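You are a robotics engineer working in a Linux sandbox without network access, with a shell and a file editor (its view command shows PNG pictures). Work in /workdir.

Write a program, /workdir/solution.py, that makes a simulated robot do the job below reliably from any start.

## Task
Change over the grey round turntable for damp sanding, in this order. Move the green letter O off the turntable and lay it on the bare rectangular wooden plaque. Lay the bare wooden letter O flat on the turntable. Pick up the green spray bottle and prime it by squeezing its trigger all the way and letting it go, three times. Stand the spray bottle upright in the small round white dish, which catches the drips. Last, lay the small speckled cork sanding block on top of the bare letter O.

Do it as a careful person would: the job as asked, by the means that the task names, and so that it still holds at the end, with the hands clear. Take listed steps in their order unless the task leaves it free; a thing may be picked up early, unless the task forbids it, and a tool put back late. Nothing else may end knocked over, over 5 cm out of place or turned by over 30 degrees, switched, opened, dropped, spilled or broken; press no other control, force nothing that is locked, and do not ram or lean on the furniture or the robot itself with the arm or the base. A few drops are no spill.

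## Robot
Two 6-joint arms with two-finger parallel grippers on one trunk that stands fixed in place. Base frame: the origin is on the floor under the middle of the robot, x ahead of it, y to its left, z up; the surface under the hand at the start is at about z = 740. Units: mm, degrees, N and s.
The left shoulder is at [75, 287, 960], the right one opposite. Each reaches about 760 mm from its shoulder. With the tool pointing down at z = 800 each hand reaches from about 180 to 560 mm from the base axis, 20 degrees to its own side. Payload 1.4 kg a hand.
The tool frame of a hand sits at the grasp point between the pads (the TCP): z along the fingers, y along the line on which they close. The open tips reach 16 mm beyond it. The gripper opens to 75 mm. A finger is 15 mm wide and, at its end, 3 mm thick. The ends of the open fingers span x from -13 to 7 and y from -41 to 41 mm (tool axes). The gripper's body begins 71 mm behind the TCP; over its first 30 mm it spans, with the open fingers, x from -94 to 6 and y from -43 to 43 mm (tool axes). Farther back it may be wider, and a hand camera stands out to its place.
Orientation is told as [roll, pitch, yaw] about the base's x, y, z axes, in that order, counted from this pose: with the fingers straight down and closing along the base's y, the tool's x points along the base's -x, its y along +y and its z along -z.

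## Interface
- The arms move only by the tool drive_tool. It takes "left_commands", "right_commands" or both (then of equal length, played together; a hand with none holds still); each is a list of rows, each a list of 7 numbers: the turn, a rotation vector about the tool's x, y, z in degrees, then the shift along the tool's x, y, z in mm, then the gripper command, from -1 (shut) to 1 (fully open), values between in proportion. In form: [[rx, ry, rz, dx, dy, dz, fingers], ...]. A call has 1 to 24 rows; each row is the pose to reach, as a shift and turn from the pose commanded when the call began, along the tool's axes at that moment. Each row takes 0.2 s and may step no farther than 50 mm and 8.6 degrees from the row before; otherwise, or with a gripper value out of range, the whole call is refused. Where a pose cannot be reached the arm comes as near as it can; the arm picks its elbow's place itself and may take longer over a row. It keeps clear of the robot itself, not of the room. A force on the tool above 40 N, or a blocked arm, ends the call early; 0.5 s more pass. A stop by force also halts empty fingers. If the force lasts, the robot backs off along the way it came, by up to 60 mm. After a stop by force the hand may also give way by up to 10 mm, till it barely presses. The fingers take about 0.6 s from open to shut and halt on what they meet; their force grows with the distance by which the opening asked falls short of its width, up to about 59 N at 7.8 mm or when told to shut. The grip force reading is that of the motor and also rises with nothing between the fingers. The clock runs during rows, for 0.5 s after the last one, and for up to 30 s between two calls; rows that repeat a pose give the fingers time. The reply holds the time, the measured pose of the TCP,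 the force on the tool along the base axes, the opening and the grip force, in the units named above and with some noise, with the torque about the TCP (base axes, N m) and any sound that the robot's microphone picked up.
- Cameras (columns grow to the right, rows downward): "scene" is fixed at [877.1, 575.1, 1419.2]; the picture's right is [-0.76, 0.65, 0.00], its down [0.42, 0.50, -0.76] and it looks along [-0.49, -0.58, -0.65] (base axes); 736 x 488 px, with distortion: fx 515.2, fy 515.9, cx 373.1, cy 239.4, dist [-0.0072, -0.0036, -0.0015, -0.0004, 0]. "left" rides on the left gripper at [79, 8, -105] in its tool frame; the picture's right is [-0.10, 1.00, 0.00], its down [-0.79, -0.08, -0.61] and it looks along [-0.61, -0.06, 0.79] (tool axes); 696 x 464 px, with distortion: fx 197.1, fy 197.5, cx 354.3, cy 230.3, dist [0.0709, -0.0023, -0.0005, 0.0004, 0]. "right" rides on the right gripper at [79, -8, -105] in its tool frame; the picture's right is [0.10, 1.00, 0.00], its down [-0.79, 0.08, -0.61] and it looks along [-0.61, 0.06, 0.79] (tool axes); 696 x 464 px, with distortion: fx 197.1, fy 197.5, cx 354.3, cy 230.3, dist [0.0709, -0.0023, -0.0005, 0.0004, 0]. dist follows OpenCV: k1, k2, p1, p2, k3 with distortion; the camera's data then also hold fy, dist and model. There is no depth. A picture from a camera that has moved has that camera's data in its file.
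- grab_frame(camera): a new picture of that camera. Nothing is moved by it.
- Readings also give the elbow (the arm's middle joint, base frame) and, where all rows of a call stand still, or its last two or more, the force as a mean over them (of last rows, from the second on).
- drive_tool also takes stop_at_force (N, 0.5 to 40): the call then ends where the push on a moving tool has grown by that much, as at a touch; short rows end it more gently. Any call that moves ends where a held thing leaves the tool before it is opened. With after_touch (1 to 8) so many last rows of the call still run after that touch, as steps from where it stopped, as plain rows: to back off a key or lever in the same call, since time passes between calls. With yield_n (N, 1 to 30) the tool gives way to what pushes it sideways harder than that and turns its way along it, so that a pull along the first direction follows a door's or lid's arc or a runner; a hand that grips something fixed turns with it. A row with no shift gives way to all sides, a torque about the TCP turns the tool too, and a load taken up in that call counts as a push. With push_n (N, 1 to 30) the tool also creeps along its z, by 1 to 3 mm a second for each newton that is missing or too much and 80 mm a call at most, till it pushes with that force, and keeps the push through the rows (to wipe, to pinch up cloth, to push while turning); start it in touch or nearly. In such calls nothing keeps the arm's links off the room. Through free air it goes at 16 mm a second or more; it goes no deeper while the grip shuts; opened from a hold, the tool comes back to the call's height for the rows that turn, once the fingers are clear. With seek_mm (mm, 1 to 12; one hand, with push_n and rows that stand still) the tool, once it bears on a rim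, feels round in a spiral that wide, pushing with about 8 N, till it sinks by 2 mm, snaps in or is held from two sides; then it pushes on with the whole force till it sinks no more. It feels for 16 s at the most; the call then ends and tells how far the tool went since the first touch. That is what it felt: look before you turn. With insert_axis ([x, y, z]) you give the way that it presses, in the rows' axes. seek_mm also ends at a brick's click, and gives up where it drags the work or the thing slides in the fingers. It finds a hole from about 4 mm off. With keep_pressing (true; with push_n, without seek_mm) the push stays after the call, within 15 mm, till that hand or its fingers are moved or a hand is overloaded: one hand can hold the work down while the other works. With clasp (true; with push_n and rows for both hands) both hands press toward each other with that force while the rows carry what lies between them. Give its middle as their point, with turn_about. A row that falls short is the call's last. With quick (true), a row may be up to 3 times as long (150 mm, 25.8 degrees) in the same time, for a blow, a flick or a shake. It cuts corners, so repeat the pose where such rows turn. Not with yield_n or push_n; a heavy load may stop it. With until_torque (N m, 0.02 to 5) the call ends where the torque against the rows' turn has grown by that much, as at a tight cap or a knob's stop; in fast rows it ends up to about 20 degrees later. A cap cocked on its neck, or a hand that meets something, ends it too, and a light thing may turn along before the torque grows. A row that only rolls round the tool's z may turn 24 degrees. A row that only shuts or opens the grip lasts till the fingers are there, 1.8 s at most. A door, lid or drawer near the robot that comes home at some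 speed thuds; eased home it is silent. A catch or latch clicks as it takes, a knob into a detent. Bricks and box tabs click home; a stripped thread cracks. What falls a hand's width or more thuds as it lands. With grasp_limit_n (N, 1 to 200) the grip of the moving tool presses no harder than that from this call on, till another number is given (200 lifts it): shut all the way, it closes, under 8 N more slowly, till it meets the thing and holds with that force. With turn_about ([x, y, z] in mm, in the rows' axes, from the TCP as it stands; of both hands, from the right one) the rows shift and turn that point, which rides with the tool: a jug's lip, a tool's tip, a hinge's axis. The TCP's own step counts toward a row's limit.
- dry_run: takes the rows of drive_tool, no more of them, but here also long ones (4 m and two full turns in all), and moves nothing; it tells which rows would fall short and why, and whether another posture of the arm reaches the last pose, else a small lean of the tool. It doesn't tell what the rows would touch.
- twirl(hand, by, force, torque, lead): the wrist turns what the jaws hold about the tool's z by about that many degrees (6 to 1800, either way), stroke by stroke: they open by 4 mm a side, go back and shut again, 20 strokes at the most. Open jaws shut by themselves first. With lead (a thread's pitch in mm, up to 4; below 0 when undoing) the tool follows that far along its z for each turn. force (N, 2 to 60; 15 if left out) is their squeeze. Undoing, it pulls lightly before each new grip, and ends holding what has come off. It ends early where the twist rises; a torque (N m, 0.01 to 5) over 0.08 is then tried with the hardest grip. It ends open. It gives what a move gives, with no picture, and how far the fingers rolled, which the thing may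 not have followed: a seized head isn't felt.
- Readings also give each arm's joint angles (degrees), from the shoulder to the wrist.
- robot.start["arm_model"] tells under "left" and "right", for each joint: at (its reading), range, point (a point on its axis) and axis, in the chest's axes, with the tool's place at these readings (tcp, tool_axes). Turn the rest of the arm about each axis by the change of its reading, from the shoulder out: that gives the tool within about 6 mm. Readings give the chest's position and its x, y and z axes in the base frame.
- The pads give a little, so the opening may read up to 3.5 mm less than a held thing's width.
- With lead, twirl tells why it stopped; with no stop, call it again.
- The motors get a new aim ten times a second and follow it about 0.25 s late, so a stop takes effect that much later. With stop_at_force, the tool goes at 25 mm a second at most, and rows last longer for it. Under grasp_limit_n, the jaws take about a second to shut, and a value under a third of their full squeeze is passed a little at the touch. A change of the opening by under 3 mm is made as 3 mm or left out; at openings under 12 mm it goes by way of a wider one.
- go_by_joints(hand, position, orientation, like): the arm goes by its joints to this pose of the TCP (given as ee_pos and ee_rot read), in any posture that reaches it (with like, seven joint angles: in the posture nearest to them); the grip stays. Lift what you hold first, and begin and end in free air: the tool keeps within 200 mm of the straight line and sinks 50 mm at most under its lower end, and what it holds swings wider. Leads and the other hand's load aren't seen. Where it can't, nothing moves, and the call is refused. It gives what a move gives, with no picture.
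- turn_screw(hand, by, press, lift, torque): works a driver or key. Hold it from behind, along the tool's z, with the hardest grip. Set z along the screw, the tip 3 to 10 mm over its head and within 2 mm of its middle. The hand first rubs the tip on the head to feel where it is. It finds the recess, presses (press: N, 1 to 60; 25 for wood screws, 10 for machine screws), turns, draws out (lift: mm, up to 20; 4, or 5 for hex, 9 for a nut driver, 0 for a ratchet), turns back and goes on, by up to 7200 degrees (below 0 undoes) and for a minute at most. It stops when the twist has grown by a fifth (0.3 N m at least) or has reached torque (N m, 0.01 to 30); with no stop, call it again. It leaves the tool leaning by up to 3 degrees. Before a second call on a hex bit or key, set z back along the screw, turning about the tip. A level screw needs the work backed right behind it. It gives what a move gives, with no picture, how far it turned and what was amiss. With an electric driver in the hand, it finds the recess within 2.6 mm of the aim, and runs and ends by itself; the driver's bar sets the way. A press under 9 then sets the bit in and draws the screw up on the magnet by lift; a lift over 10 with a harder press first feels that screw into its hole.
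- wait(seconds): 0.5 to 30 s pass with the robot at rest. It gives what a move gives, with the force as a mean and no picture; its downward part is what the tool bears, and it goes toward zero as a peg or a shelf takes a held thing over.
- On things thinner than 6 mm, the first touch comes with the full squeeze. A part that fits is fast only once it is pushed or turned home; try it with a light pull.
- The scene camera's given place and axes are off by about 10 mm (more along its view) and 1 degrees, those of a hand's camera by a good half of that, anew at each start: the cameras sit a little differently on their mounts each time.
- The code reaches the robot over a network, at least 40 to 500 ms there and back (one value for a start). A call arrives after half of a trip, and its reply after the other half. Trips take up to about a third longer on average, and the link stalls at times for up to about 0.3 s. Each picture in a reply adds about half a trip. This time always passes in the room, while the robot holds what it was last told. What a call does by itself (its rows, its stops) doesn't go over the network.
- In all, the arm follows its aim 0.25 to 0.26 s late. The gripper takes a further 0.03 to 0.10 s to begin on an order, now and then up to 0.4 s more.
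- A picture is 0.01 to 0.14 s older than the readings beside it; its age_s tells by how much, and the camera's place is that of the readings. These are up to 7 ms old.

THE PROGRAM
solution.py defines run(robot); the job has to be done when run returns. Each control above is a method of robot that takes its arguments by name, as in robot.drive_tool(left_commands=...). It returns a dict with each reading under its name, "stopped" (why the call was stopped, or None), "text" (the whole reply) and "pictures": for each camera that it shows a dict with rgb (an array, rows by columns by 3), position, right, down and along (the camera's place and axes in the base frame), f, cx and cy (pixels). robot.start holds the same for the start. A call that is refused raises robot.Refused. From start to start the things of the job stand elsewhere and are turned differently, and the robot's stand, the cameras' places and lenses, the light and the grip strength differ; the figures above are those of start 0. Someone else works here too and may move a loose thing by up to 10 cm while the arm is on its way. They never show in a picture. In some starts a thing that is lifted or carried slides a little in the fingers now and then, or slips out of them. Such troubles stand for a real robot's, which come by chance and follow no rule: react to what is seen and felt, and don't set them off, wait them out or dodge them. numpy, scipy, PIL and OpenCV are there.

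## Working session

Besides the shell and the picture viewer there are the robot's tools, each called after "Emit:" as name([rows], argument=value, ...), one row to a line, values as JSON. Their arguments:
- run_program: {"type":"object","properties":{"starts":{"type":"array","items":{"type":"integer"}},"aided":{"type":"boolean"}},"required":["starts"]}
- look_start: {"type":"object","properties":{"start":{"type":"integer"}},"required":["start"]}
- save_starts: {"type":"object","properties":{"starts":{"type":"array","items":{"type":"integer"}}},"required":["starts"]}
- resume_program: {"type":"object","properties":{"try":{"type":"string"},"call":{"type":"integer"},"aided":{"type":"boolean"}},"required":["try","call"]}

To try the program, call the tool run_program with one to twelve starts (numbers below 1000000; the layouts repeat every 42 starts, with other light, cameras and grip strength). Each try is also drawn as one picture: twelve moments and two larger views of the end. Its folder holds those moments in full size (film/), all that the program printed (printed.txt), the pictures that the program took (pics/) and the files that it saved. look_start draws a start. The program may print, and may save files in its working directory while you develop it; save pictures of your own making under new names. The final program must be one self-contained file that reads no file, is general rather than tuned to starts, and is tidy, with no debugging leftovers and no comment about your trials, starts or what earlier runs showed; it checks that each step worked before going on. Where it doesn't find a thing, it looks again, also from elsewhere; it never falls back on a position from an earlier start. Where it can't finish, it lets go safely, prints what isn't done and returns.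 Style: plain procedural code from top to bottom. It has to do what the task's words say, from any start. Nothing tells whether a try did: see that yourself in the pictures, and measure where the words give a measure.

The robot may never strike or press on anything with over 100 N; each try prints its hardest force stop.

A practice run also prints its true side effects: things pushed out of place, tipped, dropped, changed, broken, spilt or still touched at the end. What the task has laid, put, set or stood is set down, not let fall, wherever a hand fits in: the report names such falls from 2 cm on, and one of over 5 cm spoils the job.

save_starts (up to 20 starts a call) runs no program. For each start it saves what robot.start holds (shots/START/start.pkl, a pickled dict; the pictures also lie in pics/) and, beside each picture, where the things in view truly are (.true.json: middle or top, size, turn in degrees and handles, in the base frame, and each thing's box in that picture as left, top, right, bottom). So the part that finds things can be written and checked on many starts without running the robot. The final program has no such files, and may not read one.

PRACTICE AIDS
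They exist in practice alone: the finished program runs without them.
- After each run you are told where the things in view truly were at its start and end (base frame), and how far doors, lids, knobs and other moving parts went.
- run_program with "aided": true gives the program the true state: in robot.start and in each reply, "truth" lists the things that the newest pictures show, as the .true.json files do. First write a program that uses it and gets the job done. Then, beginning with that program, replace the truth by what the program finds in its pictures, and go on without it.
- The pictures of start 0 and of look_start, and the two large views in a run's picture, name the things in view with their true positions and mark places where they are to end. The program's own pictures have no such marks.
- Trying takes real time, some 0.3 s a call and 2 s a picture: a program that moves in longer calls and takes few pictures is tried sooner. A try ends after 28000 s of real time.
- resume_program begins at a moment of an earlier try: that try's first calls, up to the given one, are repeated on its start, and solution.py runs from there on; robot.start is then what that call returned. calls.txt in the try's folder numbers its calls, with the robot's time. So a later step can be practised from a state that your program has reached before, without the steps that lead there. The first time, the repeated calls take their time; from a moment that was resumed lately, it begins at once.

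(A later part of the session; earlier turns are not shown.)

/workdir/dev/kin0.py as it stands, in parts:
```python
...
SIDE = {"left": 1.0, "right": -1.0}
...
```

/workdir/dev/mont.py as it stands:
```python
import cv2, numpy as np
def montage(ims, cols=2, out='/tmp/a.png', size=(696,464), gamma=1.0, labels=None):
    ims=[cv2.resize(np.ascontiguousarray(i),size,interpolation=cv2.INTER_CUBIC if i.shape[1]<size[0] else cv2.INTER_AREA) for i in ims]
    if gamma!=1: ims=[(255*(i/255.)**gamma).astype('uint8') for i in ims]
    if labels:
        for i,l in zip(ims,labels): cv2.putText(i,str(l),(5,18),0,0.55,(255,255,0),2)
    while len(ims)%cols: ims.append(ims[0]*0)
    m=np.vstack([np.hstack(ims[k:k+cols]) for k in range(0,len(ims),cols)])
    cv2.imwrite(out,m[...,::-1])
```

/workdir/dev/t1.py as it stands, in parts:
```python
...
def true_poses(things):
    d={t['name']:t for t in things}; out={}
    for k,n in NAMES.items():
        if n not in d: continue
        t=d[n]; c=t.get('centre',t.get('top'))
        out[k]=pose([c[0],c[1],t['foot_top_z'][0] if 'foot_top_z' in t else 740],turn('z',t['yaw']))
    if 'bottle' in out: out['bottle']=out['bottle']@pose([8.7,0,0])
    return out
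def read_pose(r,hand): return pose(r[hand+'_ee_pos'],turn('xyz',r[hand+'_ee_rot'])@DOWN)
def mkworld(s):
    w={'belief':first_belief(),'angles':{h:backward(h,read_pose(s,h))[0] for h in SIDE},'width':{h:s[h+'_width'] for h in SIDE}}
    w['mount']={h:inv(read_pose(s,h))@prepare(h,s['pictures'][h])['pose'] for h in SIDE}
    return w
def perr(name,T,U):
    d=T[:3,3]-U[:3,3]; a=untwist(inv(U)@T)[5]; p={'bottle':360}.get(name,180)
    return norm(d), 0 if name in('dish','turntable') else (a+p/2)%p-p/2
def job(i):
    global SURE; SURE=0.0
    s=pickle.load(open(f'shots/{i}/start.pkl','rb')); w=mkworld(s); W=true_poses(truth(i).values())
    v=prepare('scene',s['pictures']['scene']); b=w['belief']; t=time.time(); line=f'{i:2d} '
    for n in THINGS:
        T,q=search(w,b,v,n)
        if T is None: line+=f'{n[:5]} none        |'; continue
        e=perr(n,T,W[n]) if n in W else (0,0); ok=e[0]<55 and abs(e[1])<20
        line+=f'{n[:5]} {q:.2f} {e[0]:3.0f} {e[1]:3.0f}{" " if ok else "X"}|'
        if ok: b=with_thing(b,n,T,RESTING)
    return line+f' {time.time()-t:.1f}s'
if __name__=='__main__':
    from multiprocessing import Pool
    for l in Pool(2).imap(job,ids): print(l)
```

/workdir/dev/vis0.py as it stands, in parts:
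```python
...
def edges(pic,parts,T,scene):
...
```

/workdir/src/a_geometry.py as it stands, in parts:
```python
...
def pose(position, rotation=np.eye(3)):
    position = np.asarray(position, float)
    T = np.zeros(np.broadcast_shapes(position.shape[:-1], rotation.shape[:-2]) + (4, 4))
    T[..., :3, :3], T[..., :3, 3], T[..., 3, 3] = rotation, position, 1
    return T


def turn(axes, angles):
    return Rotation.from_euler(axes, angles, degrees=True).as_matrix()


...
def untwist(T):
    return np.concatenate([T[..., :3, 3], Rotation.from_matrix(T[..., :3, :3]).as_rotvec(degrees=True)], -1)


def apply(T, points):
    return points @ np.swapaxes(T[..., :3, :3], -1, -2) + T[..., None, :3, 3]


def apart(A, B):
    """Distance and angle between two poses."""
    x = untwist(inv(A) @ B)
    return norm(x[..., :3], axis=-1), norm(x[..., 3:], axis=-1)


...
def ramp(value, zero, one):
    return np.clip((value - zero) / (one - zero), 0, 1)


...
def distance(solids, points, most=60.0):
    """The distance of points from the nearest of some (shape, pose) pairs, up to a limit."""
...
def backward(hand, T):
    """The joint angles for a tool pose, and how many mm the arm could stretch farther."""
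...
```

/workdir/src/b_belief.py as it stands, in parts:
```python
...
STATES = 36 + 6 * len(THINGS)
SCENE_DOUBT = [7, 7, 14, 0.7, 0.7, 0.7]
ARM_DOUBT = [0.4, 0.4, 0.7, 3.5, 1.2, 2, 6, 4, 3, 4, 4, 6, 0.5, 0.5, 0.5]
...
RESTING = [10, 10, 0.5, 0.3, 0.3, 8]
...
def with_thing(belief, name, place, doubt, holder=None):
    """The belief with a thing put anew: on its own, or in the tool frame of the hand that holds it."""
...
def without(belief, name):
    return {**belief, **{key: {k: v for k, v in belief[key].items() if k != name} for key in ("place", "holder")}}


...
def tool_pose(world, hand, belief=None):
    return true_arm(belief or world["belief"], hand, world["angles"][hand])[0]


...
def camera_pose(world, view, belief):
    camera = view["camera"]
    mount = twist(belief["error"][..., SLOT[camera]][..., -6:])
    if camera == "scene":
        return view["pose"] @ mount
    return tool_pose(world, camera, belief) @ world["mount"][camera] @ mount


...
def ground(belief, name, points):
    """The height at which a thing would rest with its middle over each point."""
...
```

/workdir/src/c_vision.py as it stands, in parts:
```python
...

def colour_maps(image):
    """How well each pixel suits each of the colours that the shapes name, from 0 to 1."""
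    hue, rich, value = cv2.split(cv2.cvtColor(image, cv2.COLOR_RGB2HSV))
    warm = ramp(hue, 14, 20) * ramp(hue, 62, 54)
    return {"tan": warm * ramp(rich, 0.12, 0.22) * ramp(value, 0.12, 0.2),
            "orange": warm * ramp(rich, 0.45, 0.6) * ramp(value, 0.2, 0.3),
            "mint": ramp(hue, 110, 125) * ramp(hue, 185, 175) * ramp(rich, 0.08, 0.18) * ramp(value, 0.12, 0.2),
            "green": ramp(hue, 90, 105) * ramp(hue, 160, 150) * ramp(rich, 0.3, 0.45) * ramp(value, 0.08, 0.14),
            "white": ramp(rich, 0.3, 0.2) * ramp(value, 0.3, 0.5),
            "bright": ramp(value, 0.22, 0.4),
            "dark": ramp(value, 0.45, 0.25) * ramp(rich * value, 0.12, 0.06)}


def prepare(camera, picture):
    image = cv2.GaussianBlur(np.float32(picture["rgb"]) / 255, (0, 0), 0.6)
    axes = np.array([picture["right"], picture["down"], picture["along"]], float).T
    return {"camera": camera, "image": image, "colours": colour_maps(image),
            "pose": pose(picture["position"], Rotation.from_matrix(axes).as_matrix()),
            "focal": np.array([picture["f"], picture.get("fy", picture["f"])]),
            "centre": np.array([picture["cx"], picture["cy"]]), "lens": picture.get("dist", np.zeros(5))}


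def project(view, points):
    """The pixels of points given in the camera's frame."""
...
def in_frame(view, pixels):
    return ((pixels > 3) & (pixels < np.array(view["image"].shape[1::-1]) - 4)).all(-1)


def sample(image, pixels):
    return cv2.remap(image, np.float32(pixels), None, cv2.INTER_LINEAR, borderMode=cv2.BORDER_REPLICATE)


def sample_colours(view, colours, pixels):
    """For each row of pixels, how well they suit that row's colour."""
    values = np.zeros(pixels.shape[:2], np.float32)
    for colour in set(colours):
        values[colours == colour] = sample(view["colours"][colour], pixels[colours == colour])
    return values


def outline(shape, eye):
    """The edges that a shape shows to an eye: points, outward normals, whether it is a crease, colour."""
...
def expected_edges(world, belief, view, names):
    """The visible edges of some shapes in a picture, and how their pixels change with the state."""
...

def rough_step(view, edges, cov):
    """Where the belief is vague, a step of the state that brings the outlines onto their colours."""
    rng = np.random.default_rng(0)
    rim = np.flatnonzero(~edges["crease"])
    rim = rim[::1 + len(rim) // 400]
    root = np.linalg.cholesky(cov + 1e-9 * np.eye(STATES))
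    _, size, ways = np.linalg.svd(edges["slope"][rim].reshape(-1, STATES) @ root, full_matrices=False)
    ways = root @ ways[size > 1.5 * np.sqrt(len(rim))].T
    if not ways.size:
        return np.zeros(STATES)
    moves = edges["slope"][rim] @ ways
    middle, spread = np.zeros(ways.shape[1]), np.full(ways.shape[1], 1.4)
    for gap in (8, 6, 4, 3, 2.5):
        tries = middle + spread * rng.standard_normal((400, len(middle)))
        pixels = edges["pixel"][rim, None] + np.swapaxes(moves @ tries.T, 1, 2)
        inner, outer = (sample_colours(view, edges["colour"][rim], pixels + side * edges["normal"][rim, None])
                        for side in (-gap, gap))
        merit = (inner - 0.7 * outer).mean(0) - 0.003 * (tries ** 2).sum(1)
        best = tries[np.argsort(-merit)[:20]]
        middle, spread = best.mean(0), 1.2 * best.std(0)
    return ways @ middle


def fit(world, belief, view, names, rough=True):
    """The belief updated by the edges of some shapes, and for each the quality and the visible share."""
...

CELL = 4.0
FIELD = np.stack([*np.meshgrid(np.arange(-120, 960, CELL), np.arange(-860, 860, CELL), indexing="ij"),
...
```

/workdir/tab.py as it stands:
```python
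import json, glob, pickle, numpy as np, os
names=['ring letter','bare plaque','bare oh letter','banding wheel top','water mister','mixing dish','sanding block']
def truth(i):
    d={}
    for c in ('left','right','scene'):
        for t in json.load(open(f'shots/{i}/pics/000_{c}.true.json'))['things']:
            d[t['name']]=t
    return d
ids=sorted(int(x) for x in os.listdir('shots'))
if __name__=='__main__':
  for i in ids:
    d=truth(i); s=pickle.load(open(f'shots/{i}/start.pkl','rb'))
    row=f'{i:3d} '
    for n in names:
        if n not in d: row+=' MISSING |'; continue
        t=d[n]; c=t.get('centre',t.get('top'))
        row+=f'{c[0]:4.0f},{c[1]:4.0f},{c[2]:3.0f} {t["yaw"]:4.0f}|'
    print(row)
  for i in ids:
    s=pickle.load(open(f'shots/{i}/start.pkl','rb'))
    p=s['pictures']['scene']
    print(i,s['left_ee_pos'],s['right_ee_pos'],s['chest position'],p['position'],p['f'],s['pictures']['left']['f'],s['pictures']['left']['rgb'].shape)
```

View /tmp/a.png

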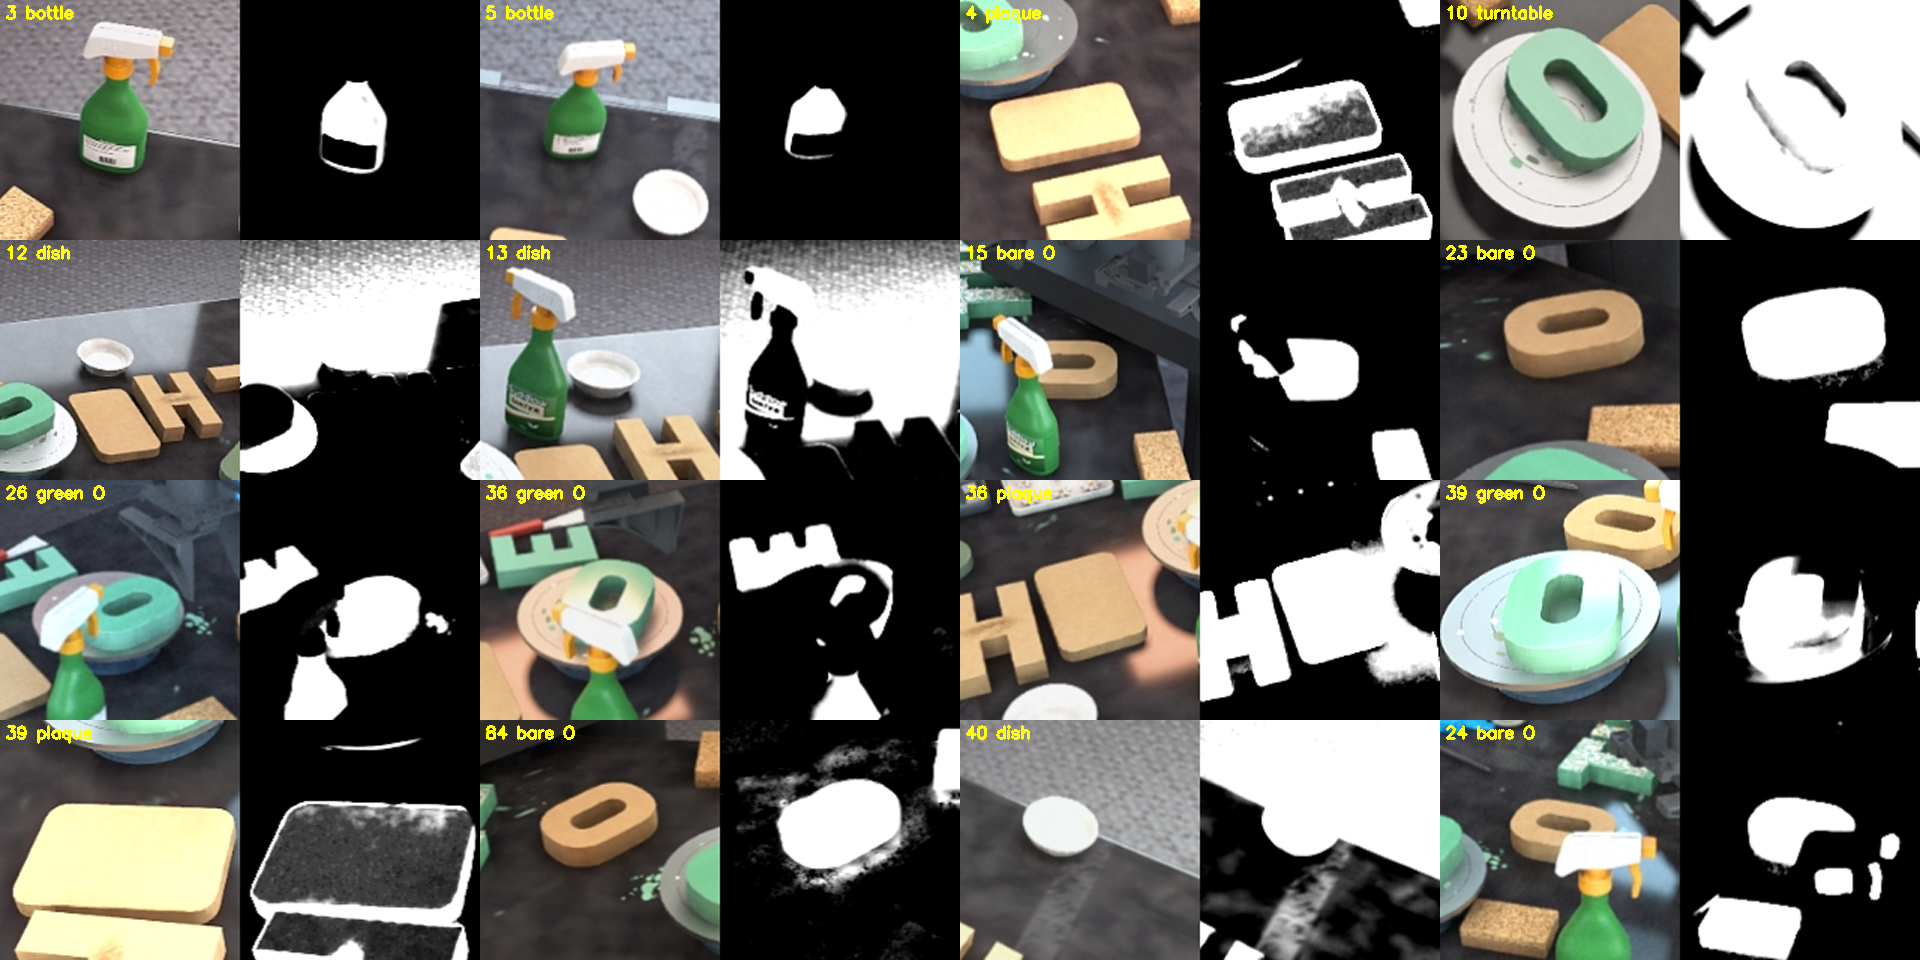

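```bash
cd /workdir; python - <<'E'
s=open('src/c_vision.py').read()
a=s.index('def colour_maps'); b=s.index('def prepare')
s=s[:a]+'''def colour_maps(image):
    """How well each pixel suits each of the colours that the shapes name, from 0 to 1."""
    hue, rich, value = cv2.split(cv2.cvtColor(image, cv2.COLOR_RGB2HSV))
    glare = ramp(value, 0.8, 0.95)
    warm = ramp(hue, 14, 20) * ramp(hue - 14 * glare, 56, 48)
    maps = {"tan": warm * ramp(rich, 0.15, 0.25) * ramp(value, 0.15, 0.27),
            "orange": warm * ramp(rich, 0.45, 0.6) * ramp(value, 0.2, 0.3),
            "mint": ramp(hue, 105, 125) * ramp(hue, 190, 175) * ramp(rich, 0.1, 0.2) * ramp(value, 0.14, 0.25),
            "green": ramp(hue, 90, 105) * ramp(hue, 160, 150) * ramp(rich, 0.3, 0.45) * ramp(value, 0.08, 0.14)}
    maps = {colour: np.maximum(suits, 0.4 * glare * ramp(rich, 0.45, 0.3)) for colour, suits in maps.items()}
    return {**maps, "white": ramp(rich, 0.3, 0.2) * ramp(value, 0.3, 0.6), "bright": ramp(value, 0.22, 0.45),
            "dark": ramp(value, 0.45, 0.25) * ramp(rich * value, 0.12, 0.06)}


'''+s[b:]
s=s.replace('''def rough_step(''','''def rim_merit(view, colours, inner, outer):
    """For many tries side by side, how well pixels just inside and outside an outline suit it."""
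    jump = norm(sample(view["image"], inner) - sample(view["image"], outer), axis=-1)
    inside, outside = sample_colours(view, colours, inner), sample_colours(view, colours, outer)
    return (jump / (jump + 0.12) * (0.1 + 0.9 * inside) * (1 - 0.6 * outside) * in_frame(view, inner)).mean(0)


def rough_step(''')
s=s.replace('''        inner, outer = (sample_colours(view, edges["colour"][rim], pixels + side * edges["normal"][rim, None])
                        for side in (-gap, gap))
        merit = (inner - 0.7 * outer).mean(0) - 0.003 * (tries ** 2).sum(1)
''','''        aside = gap * edges["normal"][rim, None]
        merit = rim_merit(view, edges["colour"][rim], pixels - aside, pixels + aside) - 0.002 * (tries ** 2).sum(1)
''')
a=s.index('CELL = 4.0')
s=s[:a]+'''CELL, TILE = 5.0, 12
FIELD = pose([-120, -840, 0])[:3, 3] + CELL * np.moveaxis(np.mgrid[:18 * TILE, :28 * TILE, :1][..., 0], 0, -1)
LYING = [pose([0, 0, 25.5], turn("x", side)) @ pose([0, 0, -90]) for side in (90, -90)]
RESTS = {name: [pose([0, 0, 0], turn("z", heading)) for heading in headings] for name, headings in
         {"turntable": [0], "dish": [0], "bottle": range(0, 360, 30),
          **dict.fromkeys(["green O", "bare O", "plaque", "block"], range(0, 180, 12))}.items()}
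FALLEN = [pose([0, 0, 0], turn("z", heading)) @ T for T in LYING for heading in range(0, 360, 12)]
SURE, FAIR = 0.36, 0.27


def candidates(world, belief, view, name, rests, near):
    """The poses, tile by tile over the table, at which a thing's outline suits the picture best."""
    camera = camera_pose(world, view, belief)
    spots = FIELD + ground(belief, name, FIELD)[..., None] * UP
    body = SHAPES[name][0]
    middle = spots + apply(rests[0], (body["low"] + body["high"])[None] / 2)[0, 2] * UP
    pixels = project(view, apply(inv(camera), middle))
    suits = cv2.blur(sample(view["colours"][body["colour"]], pixels) * in_frame(view, pixels), (13, 13))
    others = [(other, T) for other, T in belief["place"].items() if not belief["holder"][other]]
    allowed = (suits > 0.25) & (distance(others, spots + 25 * UP) > 8)
    if near is not None:
        allowed &= norm(FIELD[..., :2] - near[:2], axis=-1) < 170
    tiles = np.c_[np.argwhere(allowed) // TILE, spots[allowed][:, 2]]
    found = []
    for tile in np.unique(tiles, axis=0):
        places = spots[allowed][(tiles == tile).all(1)]
        for rest in rests:
            points, normals, crease, colour = outline(name, apply(inv(rest), camera[None, :3, 3] - places.mean(0))[0])
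            rim = np.flatnonzero(~crease)
            rim = rim[::1 + len(rim) // 80]
            inner, outer = (project(view, apply(inv(camera), apply(rest, points[rim] + side * normals[rim])[:, None] + places))
                            for side in (-4, 4))
            merit = rim_merit(view, colour[rim], inner, outer)
            found.append((merit.max(), pose(places[merit.argmax()]) @ rest))
    chosen = []
    for merit, T in sorted(found, key=lambda item: -item[0])[:60]:
        if all(np.max(np.divide(apart(T, other), (15, 20))) > 1 for other in chosen):
            chosen.append(T)
    return chosen[:7]


def search(world, belief, view, name, rests, near=None):
    """The best place for a thing in a picture and its quality."""
    best, place = 0, None
    for T in candidates(world, without(belief, name), view, name, rests, near):
        trial, marks = fit(world, with_thing(belief, name, T, RESTING), view, [name], rough=False)
        quality, share = marks.get(name, (0, 0))
        if quality * ramp(share, 0, 0.5) > best:
            best, place = quality * ramp(share, 0, 0.5), trial["place"][name]
    return place, best
'''
open('src/c_vision.py','w').write(s)
s=open('src/b_belief.py').read().replace('[7, 7, 14, 0.7, 0.7, 0.7]','[8, 8, 15, 0.9, 0.9, 0.9]'); open('src/b_belief.py','w').write(s)
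s=open('dev/t1.py').read()
a=s.index('def job'); b=s.index("if __name__")
s=s[:a]+'''def job(i):
    s=pickle.load(open(f'shots/{i}/start.pkl','rb')); w=mkworld(s); W=true_poses(truth(i).values())
    v=prepare('scene',s['pictures']['scene']); b=w['belief']; t=time.time(); line=f'{i:2d} '
    for n in THINGS:
        good=(0,None); bad=0
        for T in candidates(w,b,v,n,RESTS[n],None):
            tr,m=fit(w,with_thing(b,n,T,RESTING),v,[n],rough=False); q,sh=m.get(n,(0,0)); q*=ramp(sh,0,0.5); T=tr['place'][n]
            e=perr(n,T,W[n]) if n in W else (0,0)
            if e[0]<80 and abs(e[1])<15:
                if q>good[0]: good=(q,T)
            elif e[0]>80: bad=max(bad,q)
        line+=f'{n[:3]} {good[0]:.2f} {bad:.2f}{" " if good[0]>max(bad,0.36) else "X"}|'
        if good[1] is not None: b=with_thing(b,n,good[1],RESTING)
    return line+f' {time.time()-t:.0f}s'
'''+s[b:]
open('dev/t1.py','w').write(s)
E
export OMP_NUM_THREADS=1; time python dev/t1.py
```

```text
 0 tur 0.48 0.26 |gre 0.59 0.35 |bot 0.55 0.00 |bar 0.67 0.34 |dis 0.86 0.36 |pla 0.81 0.44 |blo 0.78 0.55 | 7s
 1 tur 0.66 0.21 |gre 0.60 0.31 |bot 0.55 0.00 |bar 0.81 0.35 |dis 0.62 0.30 |pla 0.72 0.55 |blo 0.73 0.56 | 7s
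 2 tur 0.59 0.24 |gre 0.56 0.34 |bot 0.46 0.00 |bar 0.79 0.32 |dis 0.60 0.37 |pla 0.65 0.42 |blo 0.72 0.54 | 6s
 3 tur 0.64 0.24 |gre 0.58 0.21 |bot 0.53 0.00 |bar 0.80 0.25 |dis 0.81 0.26 |pla 0.75 0.46 |blo 0.81 0.50 | 5s
 4 tur 0.44 0.00 |gre 0.59 0.30 |bot 0.55 0.00 |bar 0.63 0.28 |dis 0.65 0.38 |pla 0.74 0.35 |blo 0.71 0.38 | 11s
 5 tur 0.66 0.29 |gre 0.54 0.26 |bot 0.42 0.00 |bar 0.78 0.28 |dis 0.80 0.36 |pla 0.76 0.49 |blo 0.69 0.35 | 7s
 6 tur 0.59 0.25 |gre 0.48 0.23 |bot 0.56 0.00 |bar 0.79 0.27 |dis 0.58 0.37 |pla 0.66 0.37 |blo 0.78 0.53 | 6s
 7 tur 0.65 0.29 |gre 0.58 0.21 |bot 0.54 0.00 |bar 0.84 0.24 |dis 0.86 0.30 |pla 0.61 0.41 |blo 0.78 0.53 | 5s
 8 tur 0.63 0.16 |gre 0.59 0.00 |bot 0.62 0.00 |bar 0.82 0.34 |dis 0.57 0.27 |pla 0.81 0.46 |blo 0.76 0.57 | 6s
 9 tur 0.61 0.28 |gre 0.62 0.27 |bot 0.54 0.00 |bar 0.82 0.00 |dis 0.92 0.28 |pla 0.75 0.38 |blo 0.76 0.38 | 4s
10 tur 0.47 0.24 |gre 0.56 0.00 |bot 0.49 0.00 |bar 0.81 0.27 |dis 0.66 0.27 |pla 0.70 0.43 |blo 0.78 0.44 | 5s
11 tur 0.52 0.25 |gre 0.54 0.38 |bot 0.64 0.00 |bar 0.76 0.25 |dis 0.89 0.36 |pla 0.81 0.44 |blo 0.67 0.44 | 6s
12 tur 0.57 0.28 |gre 0.65 0.43 |bot 0.46 0.23 |bar 0.77 0.37 |dis 0.00 0.43X|pla 0.74 0.50 |blo 0.75 0.48 | 7s
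13 tur 0.41 0.19 |gre 0.60 0.37 |bot 0.57 0.00 |bar 0.76 0.31 |dis 0.00 0.33X|pla 0.78 0.55 |blo 0.64 0.56 | 7s
14 tur 0.55 0.21 |gre 0.58 0.32 |bot 0.49 0.00 |bar 0.80 0.23 |dis 0.69 0.36 |pla 0.75 0.63 |blo 0.72 0.51 | 5s
15 tur 0.53 0.22 |gre 0.50 0.36 |bot 0.62 0.00 |bar 0.75 0.33 |dis 0.82 0.36 |pla 0.84 0.42 |blo 0.74 0.51 | 8s
16 tur 0.51 0.23 |gre 0.54 0.25 |bot 0.63 0.00 |bar 0.76 0.25 |dis 0.59 0.29 |pla 0.82 0.64 |blo 0.74 0.46 | 5s
17 tur 0.59 0.18 |gre 0.58 0.30 |bot 0.50 0.00 |bar 0.71 0.19 |dis 0.48 0.29 |pla 0.76 0.47 |blo 0.70 0.42 | 7s
18 tur 0.56 0.26 |gre 0.58 0.32 |bot 0.60 0.00 |bar 0.77 0.33 |dis 0.79 0.31 |pla 0.81 0.43 |blo 0.67 0.48 | 6s
19 tur 0.66 0.21 |gre 0.58 0.21 |bot 0.58 0.00 |bar 0.84 0.27 |dis 0.81 0.27 |pla 0.76 0.41 |blo 0.69 0.37 | 5s
20 tur 0.52 0.24 |gre 0.49 0.34 |bot 0.56 0.00 |bar 0.78 0.00 |dis 0.91 0.32 |pla 0.82 0.27 |blo 0.63 0.39 | 5s
21 tur 0.64 0.21 |gre 0.60 0.47 |bot 0.48 0.00 |bar 0.80 0.36 |dis 0.44 0.31 |pla 0.70 0.51 |blo 0.74 0.57 | 6s
22 tur 0.53 0.21 |gre 0.44 0.33 |bot 0.58 0.00 |bar 0.75 0.23 |dis 0.85 0.33 |pla 0.83 0.34 |blo 0.73 0.38 | 5s
23 tur 0.54 0.25 |gre 0.53 0.24 |bot 0.59 0.00 |bar 0.73 0.00 |dis 0.48 0.32 |pla 0.79 0.44 |blo 0.57 0.49 | 6s
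24 tur 0.51 0.00 |gre 0.49 0.33 |bot 0.55 0.00 |bar 0.65 0.29 |dis 0.83 0.36 |pla 0.79 0.43 |blo 0.66 0.52 | 8s
25 tur 0.51 0.27 |gre 0.53 0.00 |bot 0.60 0.00 |bar 0.80 0.33 |dis 0.55 0.33 |pla 0.82 0.44 |blo 0.77 0.53 | 8s
26 tur 0.50 0.27 |gre 0.39 0.39X|bot 0.52 0.00 |bar 0.72 0.31 |dis 0.67 0.39 |pla 0.64 0.39 |blo 0.77 0.36 | 11s
27 tur 0.59 0.22 |gre 0.59 0.27 |bot 0.57 0.00 |bar 0.78 0.31 |dis 0.61 0.36 |pla 0.78 0.49 |blo 0.77 0.56 | 7s
29 tur 0.57 0.27 |gre 0.46 0.35 |bot 0.53 0.00 |bar 0.72 0.29 |dis 0.92 0.37 |pla 0.80 0.41 |blo 0.71 0.51 | 7s
30 tur 0.42 0.22 |gre 0.50 0.36 |bot 0.57 0.00 |bar 0.76 0.27 |dis 0.86 0.32 |pla 0.65 0.37 |blo 0.65 0.43 | 9s
31 tur 0.50 0.30 |gre 0.55 0.39 |bot 0.59 0.00 |bar 0.71 0.28 |dis 0.85 0.37 |pla 0.78 0.44 |blo 0.70 0.49 | 7s
32 tur 0.56 0.23 |gre 0.62 0.30 |bot 0.55 0.00 |bar 0.82 0.31 |dis 0.44 0.31 |pla 0.75 0.50 |blo 0.73 0.56 | 6s
33 tur 0.67 0.28 |gre 0.56 0.31 |bot 0.64 0.00 |bar 0.82 0.34 |dis 0.93 0.39 |pla 0.79 0.44 |blo 0.82 0.47 | 10s
34 tur 0.54 0.24 |gre 0.42 0.29 |bot 0.54 0.00 |bar 0.75 0.00 |dis 0.83 0.36 |pla 0.80 0.40 |blo 0.74 0.31 | 8s
35 tur 0.53 0.26 |gre 0.65 0.42 |bot 0.60 0.00 |bar 0.80 0.26 |dis 0.80 0.29 |pla 0.75 0.54 |blo 0.85 0.52 | 8s
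36 tur 0.45 0.22 |gre 0.29 0.37X|bot 0.49 0.00 |bar 0.74 0.30 |dis 0.77 0.36 |pla 0.57 0.61X|blo 0.71 0.56 | 6s
37 tur 0.51 0.17 |gre 0.41 0.00 |bot 0.45 0.00 |bar 0.74 0.28 |dis 0.52 0.29 |pla 0.73 0.42 |blo 0.71 0.52 | 6s
38 tur 0.46 0.23 |gre 0.57 0.00 |bot 0.48 0.00 |bar 0.77 0.32 |dis 0.54 0.36 |pla 0.72 0.40 |blo 0.64 0.44 | 7s
39 tur 0.61 0.25 |gre 0.37 0.27 |bot 0.50 0.00 |bar 0.71 0.00 |dis 0.80 0.38 |pla 0.56 0.29 |blo 0.69 0.34 | 12s
40 tur 0.44 0.24 |gre 0.56 0.40 |bot 0.37 0.17 |bar 0.69 0.14 |dis 0.56 0.30 |pla 0.55 0.35 |blo 0.74 0.38 | 8s
41 tur 0.62 0.21 |gre 0.55 0.28 |bot 0.52 0.00 |bar 0.76 0.26 |dis 0.53 0.31 |pla 0.77 0.52 |blo 0.72 0.55 | 7s
42 tur 0.54 0.25 |gre 0.54 0.34 |bot 0.62 0.00 |bar 0.77 0.31 |dis 0.93 0.45 |pla 0.82 0.46 |blo 0.77 0.54 | 7s
43 tur 0.54 0.31 |gre 0.67 0.27 |bot 0.57 0.00 |bar 0.78 0.38 |dis 0.51 0.38 |pla 0.68 0.45 |blo 0.75 0.55 | 9s
84 tur 0.51 0.30 |gre 0.56 0.26 |bot 0.48 0.00 |bar 0.72 0.30 |dis 0.28 0.48X|pla 0.59 0.45 |blo 0.59 0.58 | 8s
85 tur 0.69 0.18 |gre 0.64 0.33 |bot 0.56 0.00 |bar 0.80 0.33 |dis 0.59 0.30 |pla 0.67 0.55 |blo 0.72 0.55 | 8s
86 tur 0.53 0.25 |gre 0.62 0.36 |bot 0.56 0.00 |bar 0.83 0.23 |dis 0.64 0.33 |pla 0.81 0.53 |blo 0.78 0.51 | 6s
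real	2m42.453s
user	5m20.525s
sys	0m0.360s
```

```bash
cd /workdir; cat > dev/t2.py <<'E'
import sys; sys.path.insert(0,'dev')
from t1 import *
from mont import montage
def draw(w,b,v,rgb,names,zoom=2):
    im=cv2.resize(rgb,None,fx=zoom,fy=zoom,interpolation=cv2.INTER_CUBIC)
    e=expected_edges(w,b,v,names)
    if e:
      for p,c in zip(e['pixel'],e['crease']): cv2.circle(im,tuple(int(x) for x in np.round(((p+.5)*zoom-.5)*16)),14,(0,0,255) if c else (255,0,0),-1,cv2.LINE_AA,4)
    return im
def drift(b,h):
    c=b['cov'].copy(); c[SLOT[h],SLOT[h]]+=np.diag(np.square(ARM_DRIFT)); return {**b,'cov':c}
def job(i):
    things,L=pickle.load(open(f'runs/006_start{i}/log.pkl','rb'))
    s=pickle.load(open(f'shots/{i}/start.pkl','rb')); w=mkworld(s); W=true_poses(truth(i).values())
    v=prepare('scene',s['pictures']['scene']); b=w['belief']; out=[]
    for n in THINGS:
        T,q=search(w,b,v,n,RESTS[n]); b=with_thing(b,n,T,RESTING)
    b,m=fit(w,b,v,THINGS); keep=[]
    seq=[dict(cam=h,pic=s['pictures'][h],read=s,tag='start') for h in SIDE]+[l for l in L if not l['tag'].startswith('touch')]
    for k,l in enumerate(seq):
        h=l['cam']; v=prepare(h,l['pic']); t=time.time()
        for g in SIDE: w['angles'][g]=backward(g,read_pose(l['read'],g))[0]
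        w['angles'][h]=backward(h,v['pose']@inv(w['mount'][h]))[0]
        b0=drift(b,h); b,m=fit(w,b0,v,THINGS+['finger','thumb'])
        good=[n for n in m if m[n][0]>FAIR]; b,m2=fit(w,b0,v,good)
        d=untwist(inv(tool_pose(w,h,b0))@tool_pose(w,h,b))
        if k<5 or k in(12,21,22,23,24,41): out.append(f'{i} {h[0]} {norm(d[:3]):4.1f} {norm(d[3:]):.1f} '+' '.join(f'{n[:3]} {m[n][0]:.2f}' if n in m else ' '*8 for n in THINGS+['finger','thumb'])+f' {b["error"][SLOT[h]][[3,4,5,6,7,8,9,10,11]]} {time.time()-t:.1f}s')
        keep.append((dict(w,angles=dict(w['angles'])),b,h,l['pic']))
    out.append(str({n:tuple(round(float(x),1) for x in perr(n,b['place'][n],W[n])) for n in W}))
    pickle.dump(keep,open(f'/tmp/keep{i}.pkl','wb'))
    return '\n'.join(out)
if __name__=='__main__':
    from multiprocessing import Pool
    for l in Pool(2).imap(job,(0,1,8,11)): print(l)
E
export OMP_NUM_THREADS=1; time python dev/t2.py
```

```text
0 l 39.1 9.0 tur 0.40 gre 0.28 bot 0.47 bar 0.68 dis 0.02 pla 0.60 blo 0.71 fin 0.31 thu 0.15 [ -8.5  -0.8   3.5 -45.3  -4.3   0.6  -1.    1.5  -7.3] 0.3s
0 r 12.0 1.6 tur 0.17 gre 0.01 bot 0.46 bar 0.74 dis 0.31 pla 0.40 blo 0.53 fin 0.07 thu 0.12 [ -1.5  -0.8  -0.5 -10.5  -7.2   0.9  -7.   -1.   -5.9] 0.3s
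0 l  2.6 0.1 tur 0.65 gre 0.54 bot 0.66 bar 0.67 dis 0.73          blo 0.55 fin 0.24 thu 0.32 [ -7.7  -0.8   3.2 -44.3  -2.1   1.6  -0.1   0.9  -4.4] 0.3s
0 l  1.6 0.3 tur 0.44 gre 0.53 bot 0.43 bar 0.67 dis 0.48 pla 0.51 blo 0.62 fin 0.34 thu 0.12 [ -7.3  -0.6   3.3 -44.8  -2.    1.5   0.3   1.5  -5. ] 0.3s
0 l  4.7 1.0 tur 0.51 gre 0.57 bot 0.41 bar 0.76 dis 0.22 pla 0.65 blo 0.82 fin 0.13 thu 0.46 [ -8.7  -0.6   3.2 -43.4  -3.3   3.7   1.1   2.2  -5.9] 0.3s
0 l  2.1 0.5 tur 0.43 gre 0.57 bot 0.49 bar 0.74 dis 0.52 pla 0.80 blo 0.69 fin 0.32 thu 0.42 [ -8.7  -0.3   3.6 -43.1  -2.9   3.9   1.3   1.8  -5.7] 0.3s
0 l  1.5 0.4 tur 0.44 gre 0.52 bot 0.47 bar 0.70 dis 0.64 pla 0.63 blo 0.70 fin 0.28 thu 0.42 [ -8.6  -0.    4.2 -42.6  -2.1   4.5   2.2   1.6  -5.3] 0.4s
0 r 10.0 1.0 tur 0.52 gre 0.56 bot 0.18 bar 0.63          pla 0.67          fin 0.47 thu 0.47 [ -0.3  -0.5  -0.6 -13.7  -9.8   1.8  -4.8   5.6   1.4] 0.3s
0 r  1.8 0.4 tur 0.49 gre 0.52 bot 0.47 bar 0.67 dis 0.55 pla 0.55 blo 0.71 fin 0.51 thu 0.24 [ -0.2  -0.4  -0.4 -13.2  -8.9   2.   -4.8   4.9   1.4] 0.3s
0 r  1.1 0.3 tur 0.51 gre 0.78 bot 0.42 bar 0.64 dis 0.84 pla 0.72 blo 0.79 fin 0.35 thu 0.29 [ -0.4  -0.5  -0.5 -12.9  -8.8   2.2  -4.5   4.7   1.2] 0.3s
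0 r  0.6 0.2 tur 0.47 gre 0.66 bot 0.40 bar 0.59 dis 0.57 pla 0.76 blo 0.59 fin 0.44 thu 0.51 [ -0.   -0.5  -0.8 -13.8 -10.    1.   -4.3   5.5   1.2] 0.4s
{'green O': (13.8, 0.0), 'bare O': (14.2, -0.6), 'plaque': (12.5, -0.1), 'block': (12.7, -0.4), 'dish': (12.3, 0.0), 'turntable': (13.6, 0.0), 'bottle': (12.5, -0.5)}
1 l 15.6 2.6 tur 0.38 gre 0.49 bot 0.43 bar 0.70 dis 0.76 pla 0.66 blo 0.48 fin 0.17 thu 0.16 [ -1.8  -0.8   2.2 -18.2   2.1  -1.4   1.9  -5.2  -2.4] 0.3s
1 r 13.3 2.0 tur 0.36 gre 0.44 bot 0.51 bar 0.76          pla 0.64 blo 0.60 fin 0.11 thu 0.03 [ -1.3   0.5  -1.4 -15.4  -0.1   1.6   0.4  -1.7 -11.3] 0.3s
1 l  3.9 1.0 tur 0.32 gre 0.41 bot 0.49 bar 0.74          pla 0.77 blo 0.67 fin 0.14 thu 0.33 [ -0.9  -1.1   2.5 -17.   -0.2  -1.2   4.3  -3.1   0.7] 0.3s
1 l  1.7 0.5 tur 0.34 gre 0.42 bot 0.44 bar 0.72 dis 0.86 pla 0.69 blo 0.51 fin 0.24 thu 0.22 [ -0.8  -1.1   1.9 -17.8  -0.4  -0.6   3.7  -2.2   1.5] 0.3s
1 l  4.2 0.3 tur 0.29 gre 0.48 bot 0.34 bar 0.68 dis 0.33 pla 0.52 blo 0.67 fin 0.49 thu 0.15 [ -0.7  -1.    1.7 -20.8   0.3   2.6   1.7  -2.7   6.4] 0.3s
1 l  1.2 0.3 tur 0.71 gre 0.57 bot 0.31 bar 0.74 dis 0.30          blo 0.66 fin 0.33 thu 0.14 [ -0.1  -1.3   2.2 -17.8   1.   -0.6   2.1  -2.8   6.3] 0.3s
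1 l  1.4 0.3 tur 0.32 gre 0.07 bot 0.36 bar 0.71          pla 0.72 blo 0.64 fin 0.20 thu 0.35 [  0.1  -1.2   2.  -16.6   1.3   0.    1.5  -2.8   6.4] 0.3s
1 r  2.9 0.6 tur 0.30 gre 0.63 bot 0.48 bar 0.81 dis 0.44 pla 0.80 blo 0.75 fin 0.22 thu 0.16 [ -0.3   1.2  -1.  -11.8  -0.6   2.1   3.1  -0.5 -12.5] 0.3s
1 r  5.8 0.2 tur 0.49 gre 0.62 bot 0.38 bar 0.84          pla 0.79 blo 0.78 fin 0.14 thu 0.31 [ -0.5   1.1  -1.2 -17.8  -0.6   0.8   5.3   4.  -10.7] 0.3s
1 r  2.3 0.3 tur 0.38 gre 0.54 bot 0.51 bar 0.36 dis 0.54 pla 0.65 blo 0.61 fin 0.17 thu 0.15 [ -0.7   1.   -1.2 -18.5  -0.7   0.3   6.2   3.9 -13.1] 0.3s
1 r  0.9 0.1 tur 0.30 gre 0.44 bot 0.35 bar 0.77          pla 0.46 blo 0.63 fin 0.13 thu 0.59 [ -0.6   1.3  -0.3 -20.1  -2.1   4.7   4.5   2.4  -9.5] 0.3s
{'green O': (16.3, 0.4), 'bare O': (17.3, -0.3), 'plaque': (17.2, -0.5), 'block': (18.0, 0.4), 'dish': (17.7, 0.0), 'turntable': (17.1, 0.0), 'bottle': (17.2, -1.1)}
8 l  6.7 1.4 tur 0.30 gre 0.41 bot 0.33 bar 0.71 dis 0.66 pla 0.76 blo 0.74 fin 0.13 thu 0.34 [ 0.3 -0.4 -1.3 -3.6  2.1  0.5  1.9 -2.2 -4.8] 0.3s
8 r  9.1 3.4 tur 0.35 gre 0.64 bot 0.32 bar 0.74 dis 0.30 pla 0.60 blo 0.71 fin 0.17 thu 0.45 [ 2.7  0.1  1.1  4.5  0.7  0.   2.  -2.8 -2.7] 0.4s
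8 l  4.6 0.7 tur 0.30 gre 0.37 bot 0.40 bar 0.78 dis 0.52 pla 0.69 blo 0.76 fin 0.08 thu 0.18 [ 1.6 -0.7 -1.8 -1.6  2.4  1.1  0.5 -2.8  0.2] 0.3s
8 l  2.0 0.4 tur 0.38 gre 0.51 bot 0.54 bar 0.62 dis 0.85 pla 0.68 blo 0.74 fin 0.40 thu 0.13 [ 2.2 -0.6 -1.7 -2.2  3.4  1.7 -1.4 -4.   2.8] 0.4s
8 l  2.4 0.3 tur 0.46 gre 0.55 bot 0.34 bar 0.74          pla 0.70 blo 0.69 fin 0.10 thu 0.25 [ 2.  -0.4 -2.  -2.6  4.1  2.5 -1.9 -3.3  1.8] 0.3s
8 l  1.8 0.4 tur 0.49 gre 0.59 bot 0.52 bar 0.39 dis 0.46 pla 0.59 blo 0.75 fin 0.27 thu 0.04 [ 1.2 -0.7 -1.7 -2.7  4.2  2.  -2.4 -1.9 -0.7] 0.3s
8 l  1.0 0.3 tur 0.40 gre 0.51 bot 0.43 bar 0.77          pla 0.78 blo 0.74 fin 0.17 thu 0.10 [ 1.  -0.6 -1.9 -2.9  3.9  2.3 -3.1 -1.3 -1.6] 0.3s
8 r  2.4 0.7 tur 0.35 gre 0.20 bot 0.50 bar 0.36 dis 0.76 pla 0.62 blo 0.84 fin 0.29 thu 0.23 [ 3.5  0.4  1.5  6.1  1.2  0.5  0.6 -3.3 -1.6] 0.3s
8 r  1.2 0.2 tur 0.47 gre 0.62 bot 0.52 bar 0.77 dis 0.55 pla 0.68 blo 0.72 fin 0.41 thu 0.28 [ 3.8  0.4  1.2  6.2  1.1  0.1  0.4 -3.7 -1.3] 0.4s
8 r  1.1 0.4 tur 0.20 gre 0.48          bar 0.80          pla 0.62 blo 0.76 fin 0.19 thu 0.25 [ 3.6  0.5  1.7  5.5  0.5  0.6  0.2 -3.6 -1.3] 0.2s
8 r  1.2 0.3 tur 0.34 gre 0.38 bot 0.38 bar 0.81 dis 0.62 pla 0.69 blo 0.80 fin 0.51 thu 0.32 [ 4.   0.5  1.4  7.   0.2 -0.7  0.3 -3.8 -2. ] 0.3s
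{'green O': (6.9, 0.3), 'bare O': (8.9, -0.3), 'plaque': (7.2, -0.2), 'block': (8.3, 0.1), 'dish': (7.9, 0.0), 'turntable': (7.3, 0.0), 'bottle': (9.3, -0.4)}
11 l  7.1 2.2 tur 0.32          bot 0.52 bar 0.68 dis 0.41 pla 0.53 blo 0.71 fin 0.27 thu 0.23 [ 1.3  1.3 -1.1  5.  -0.7  0.2 -0.7  0.1 -0.8] 0.3s
11 r  4.2 2.3 tur 0.41 gre 0.56 bot 0.34 bar 0.69          pla 0.60 blo 0.55 fin 0.25 thu 0.09 [ 1.2 -0.2 -1.9  3.3 -0.6  0.2 -0.5 -0.5 -1.6] 0.3s
11 l  3.9 1.0 tur 0.44 gre 0.37 bot 0.50 bar 0.69 dis 0.62 pla 0.66 blo 0.72 fin 0.27 thu 0.24 [ 1.7  0.7 -1.3  7.1 -1.3  1.1  1.4  0.5  0.9] 0.3s
11 l  1.4 0.2 tur 0.58 gre 0.44 bot 0.52 bar 0.64 dis 0.58 pla 0.61 blo 0.70 fin 0.49 thu 0.30 [ 2.   0.7 -1.3  5.8 -0.8 -0.4  0.8  2.4 -0.1] 0.3s
11 l  0.9 0.2 tur 0.45 gre 0.28 bot 0.54 bar 0.80 dis 0.78 pla 0.67 blo 0.69 fin 0.33 thu 0.15 [ 2.   0.6 -1.4  6.5 -1.1 -1.1  0.8  2.3 -0.2] 0.4s
11 l  1.1 0.2 tur 0.48 gre 0.59 bot 0.46 bar 0.71          pla 0.70 blo 0.54 fin 0.28 thu 0.43 [ 2.2  0.9 -1.1  6.2 -1.6 -0.   1.3  2.7  0. ] 0.3s
11 l  0.8 0.2 tur 0.48 gre 0.29 bot 0.52 bar 0.78          pla 0.64 blo 0.72 fin 0.35 thu 0.24 [ 2.1  0.9 -0.8  6.5 -0.7 -0.3  1.5  3.   0.3] 0.4s
11 r  3.5 0.9 tur 0.51 gre 0.60 bot 0.36 bar 0.66 dis 0.50 pla 0.65 blo 0.51 fin 0.08 thu 0.63 [ 1.9 -0.2 -3.   7.  -0.8 -0.3  0.6  2.3 -0.5] 0.4s
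11 r  1.1 0.1 tur 0.44 gre 0.59 bot 0.37 bar 0.66 dis 0.51 pla 0.68 blo 0.62 fin 0.43 thu 0.45 [ 1.9 -0.2 -3.   6.1 -1.2 -0.5  0.2  2.5  0. ] 0.4s
11 r  1.9 0.4 tur 0.50 gre 0.57 bot 0.42 bar 0.66 dis 0.49 pla 0.63 blo 0.54 fin 0.43 thu 0.46 [ 1.9 -0.3 -2.5  6.1 -1.  -0.7 -0.1  2.8 -0.2] 0.4s
11 r  0.3 0.1 tur 0.48 gre 0.56 bot 0.41 bar 0.65 dis 0.48 pla 0.63 blo 0.50 fin 0.53 thu 0.27 [ 1.8 -0.7 -2.3  6.8 -3.3  1.5  0.7  2.1 -0.8] 0.4s
{'green O': (3.5, -0.4), 'bare O': (4.1, 0.2), 'plaque': (2.8, -0.1), 'block': (3.0, 0.2), 'dish': (2.7, 0.0), 'turntable': (3.2, 0.0), 'bottle': (2.6, -1.1)}
real	0m42.639s
user	1m23.154s
sys	0m0.412s
```

```bash
cd /workdir; export OMP_NUM_THREADS=1; python - <<'E'
import sys; sys.path.insert(0,'dev')
from t2 import *
K=pickle.load(open('/tmp/keep0.pkl','rb'))+pickle.load(open('/tmp/keep8.pkl','rb'))
ims=[];lab=[]
def crop(k,n,half,z):
    w,b,h,pic=K[k]; v=prepare(h,pic); C=camera_pose(w,v,b)
    p=tool_pose(w,h,b)[:3,3] if n=='finger' else b['place'][n][:3,3]+[0,0,z]
    Q=apply(inv(C),p[None]); u=project(v,Q)[0]; s=int(half*197/Q[0,2])
    if not in_frame(v,u+[s,s]) or not in_frame(v,u-[s,s]): return None
    return s,k,u
for n,half,z in (('finger',50,0),('turntable',135,50),('dish',70,15),('bottle',125,110)):
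    c=[x for x in (crop(k,n,half,z) for k in range(len(K))) if x]
    c=[c[j] for j in (22,25,30,41)] if n=='finger' else sorted(c,key=lambda x:-x[0])[:8:2]
    for s,k,u in c:
        w,b,h,pic=K[k]; v=prepare(h,pic); rgb=np.uint8(255*(pic['rgb']/255)**0.7)
        im=draw(w,b,v,rgb,THINGS+['finger','thumb'],6)
        ims.append(cv2.getRectSubPix(im,(s*12,s*12),tuple(map(float,u*6)))); lab.append(k)
montage(ims,4,size=(490,490),labels=lab)
E
```

```text
(no output)
```

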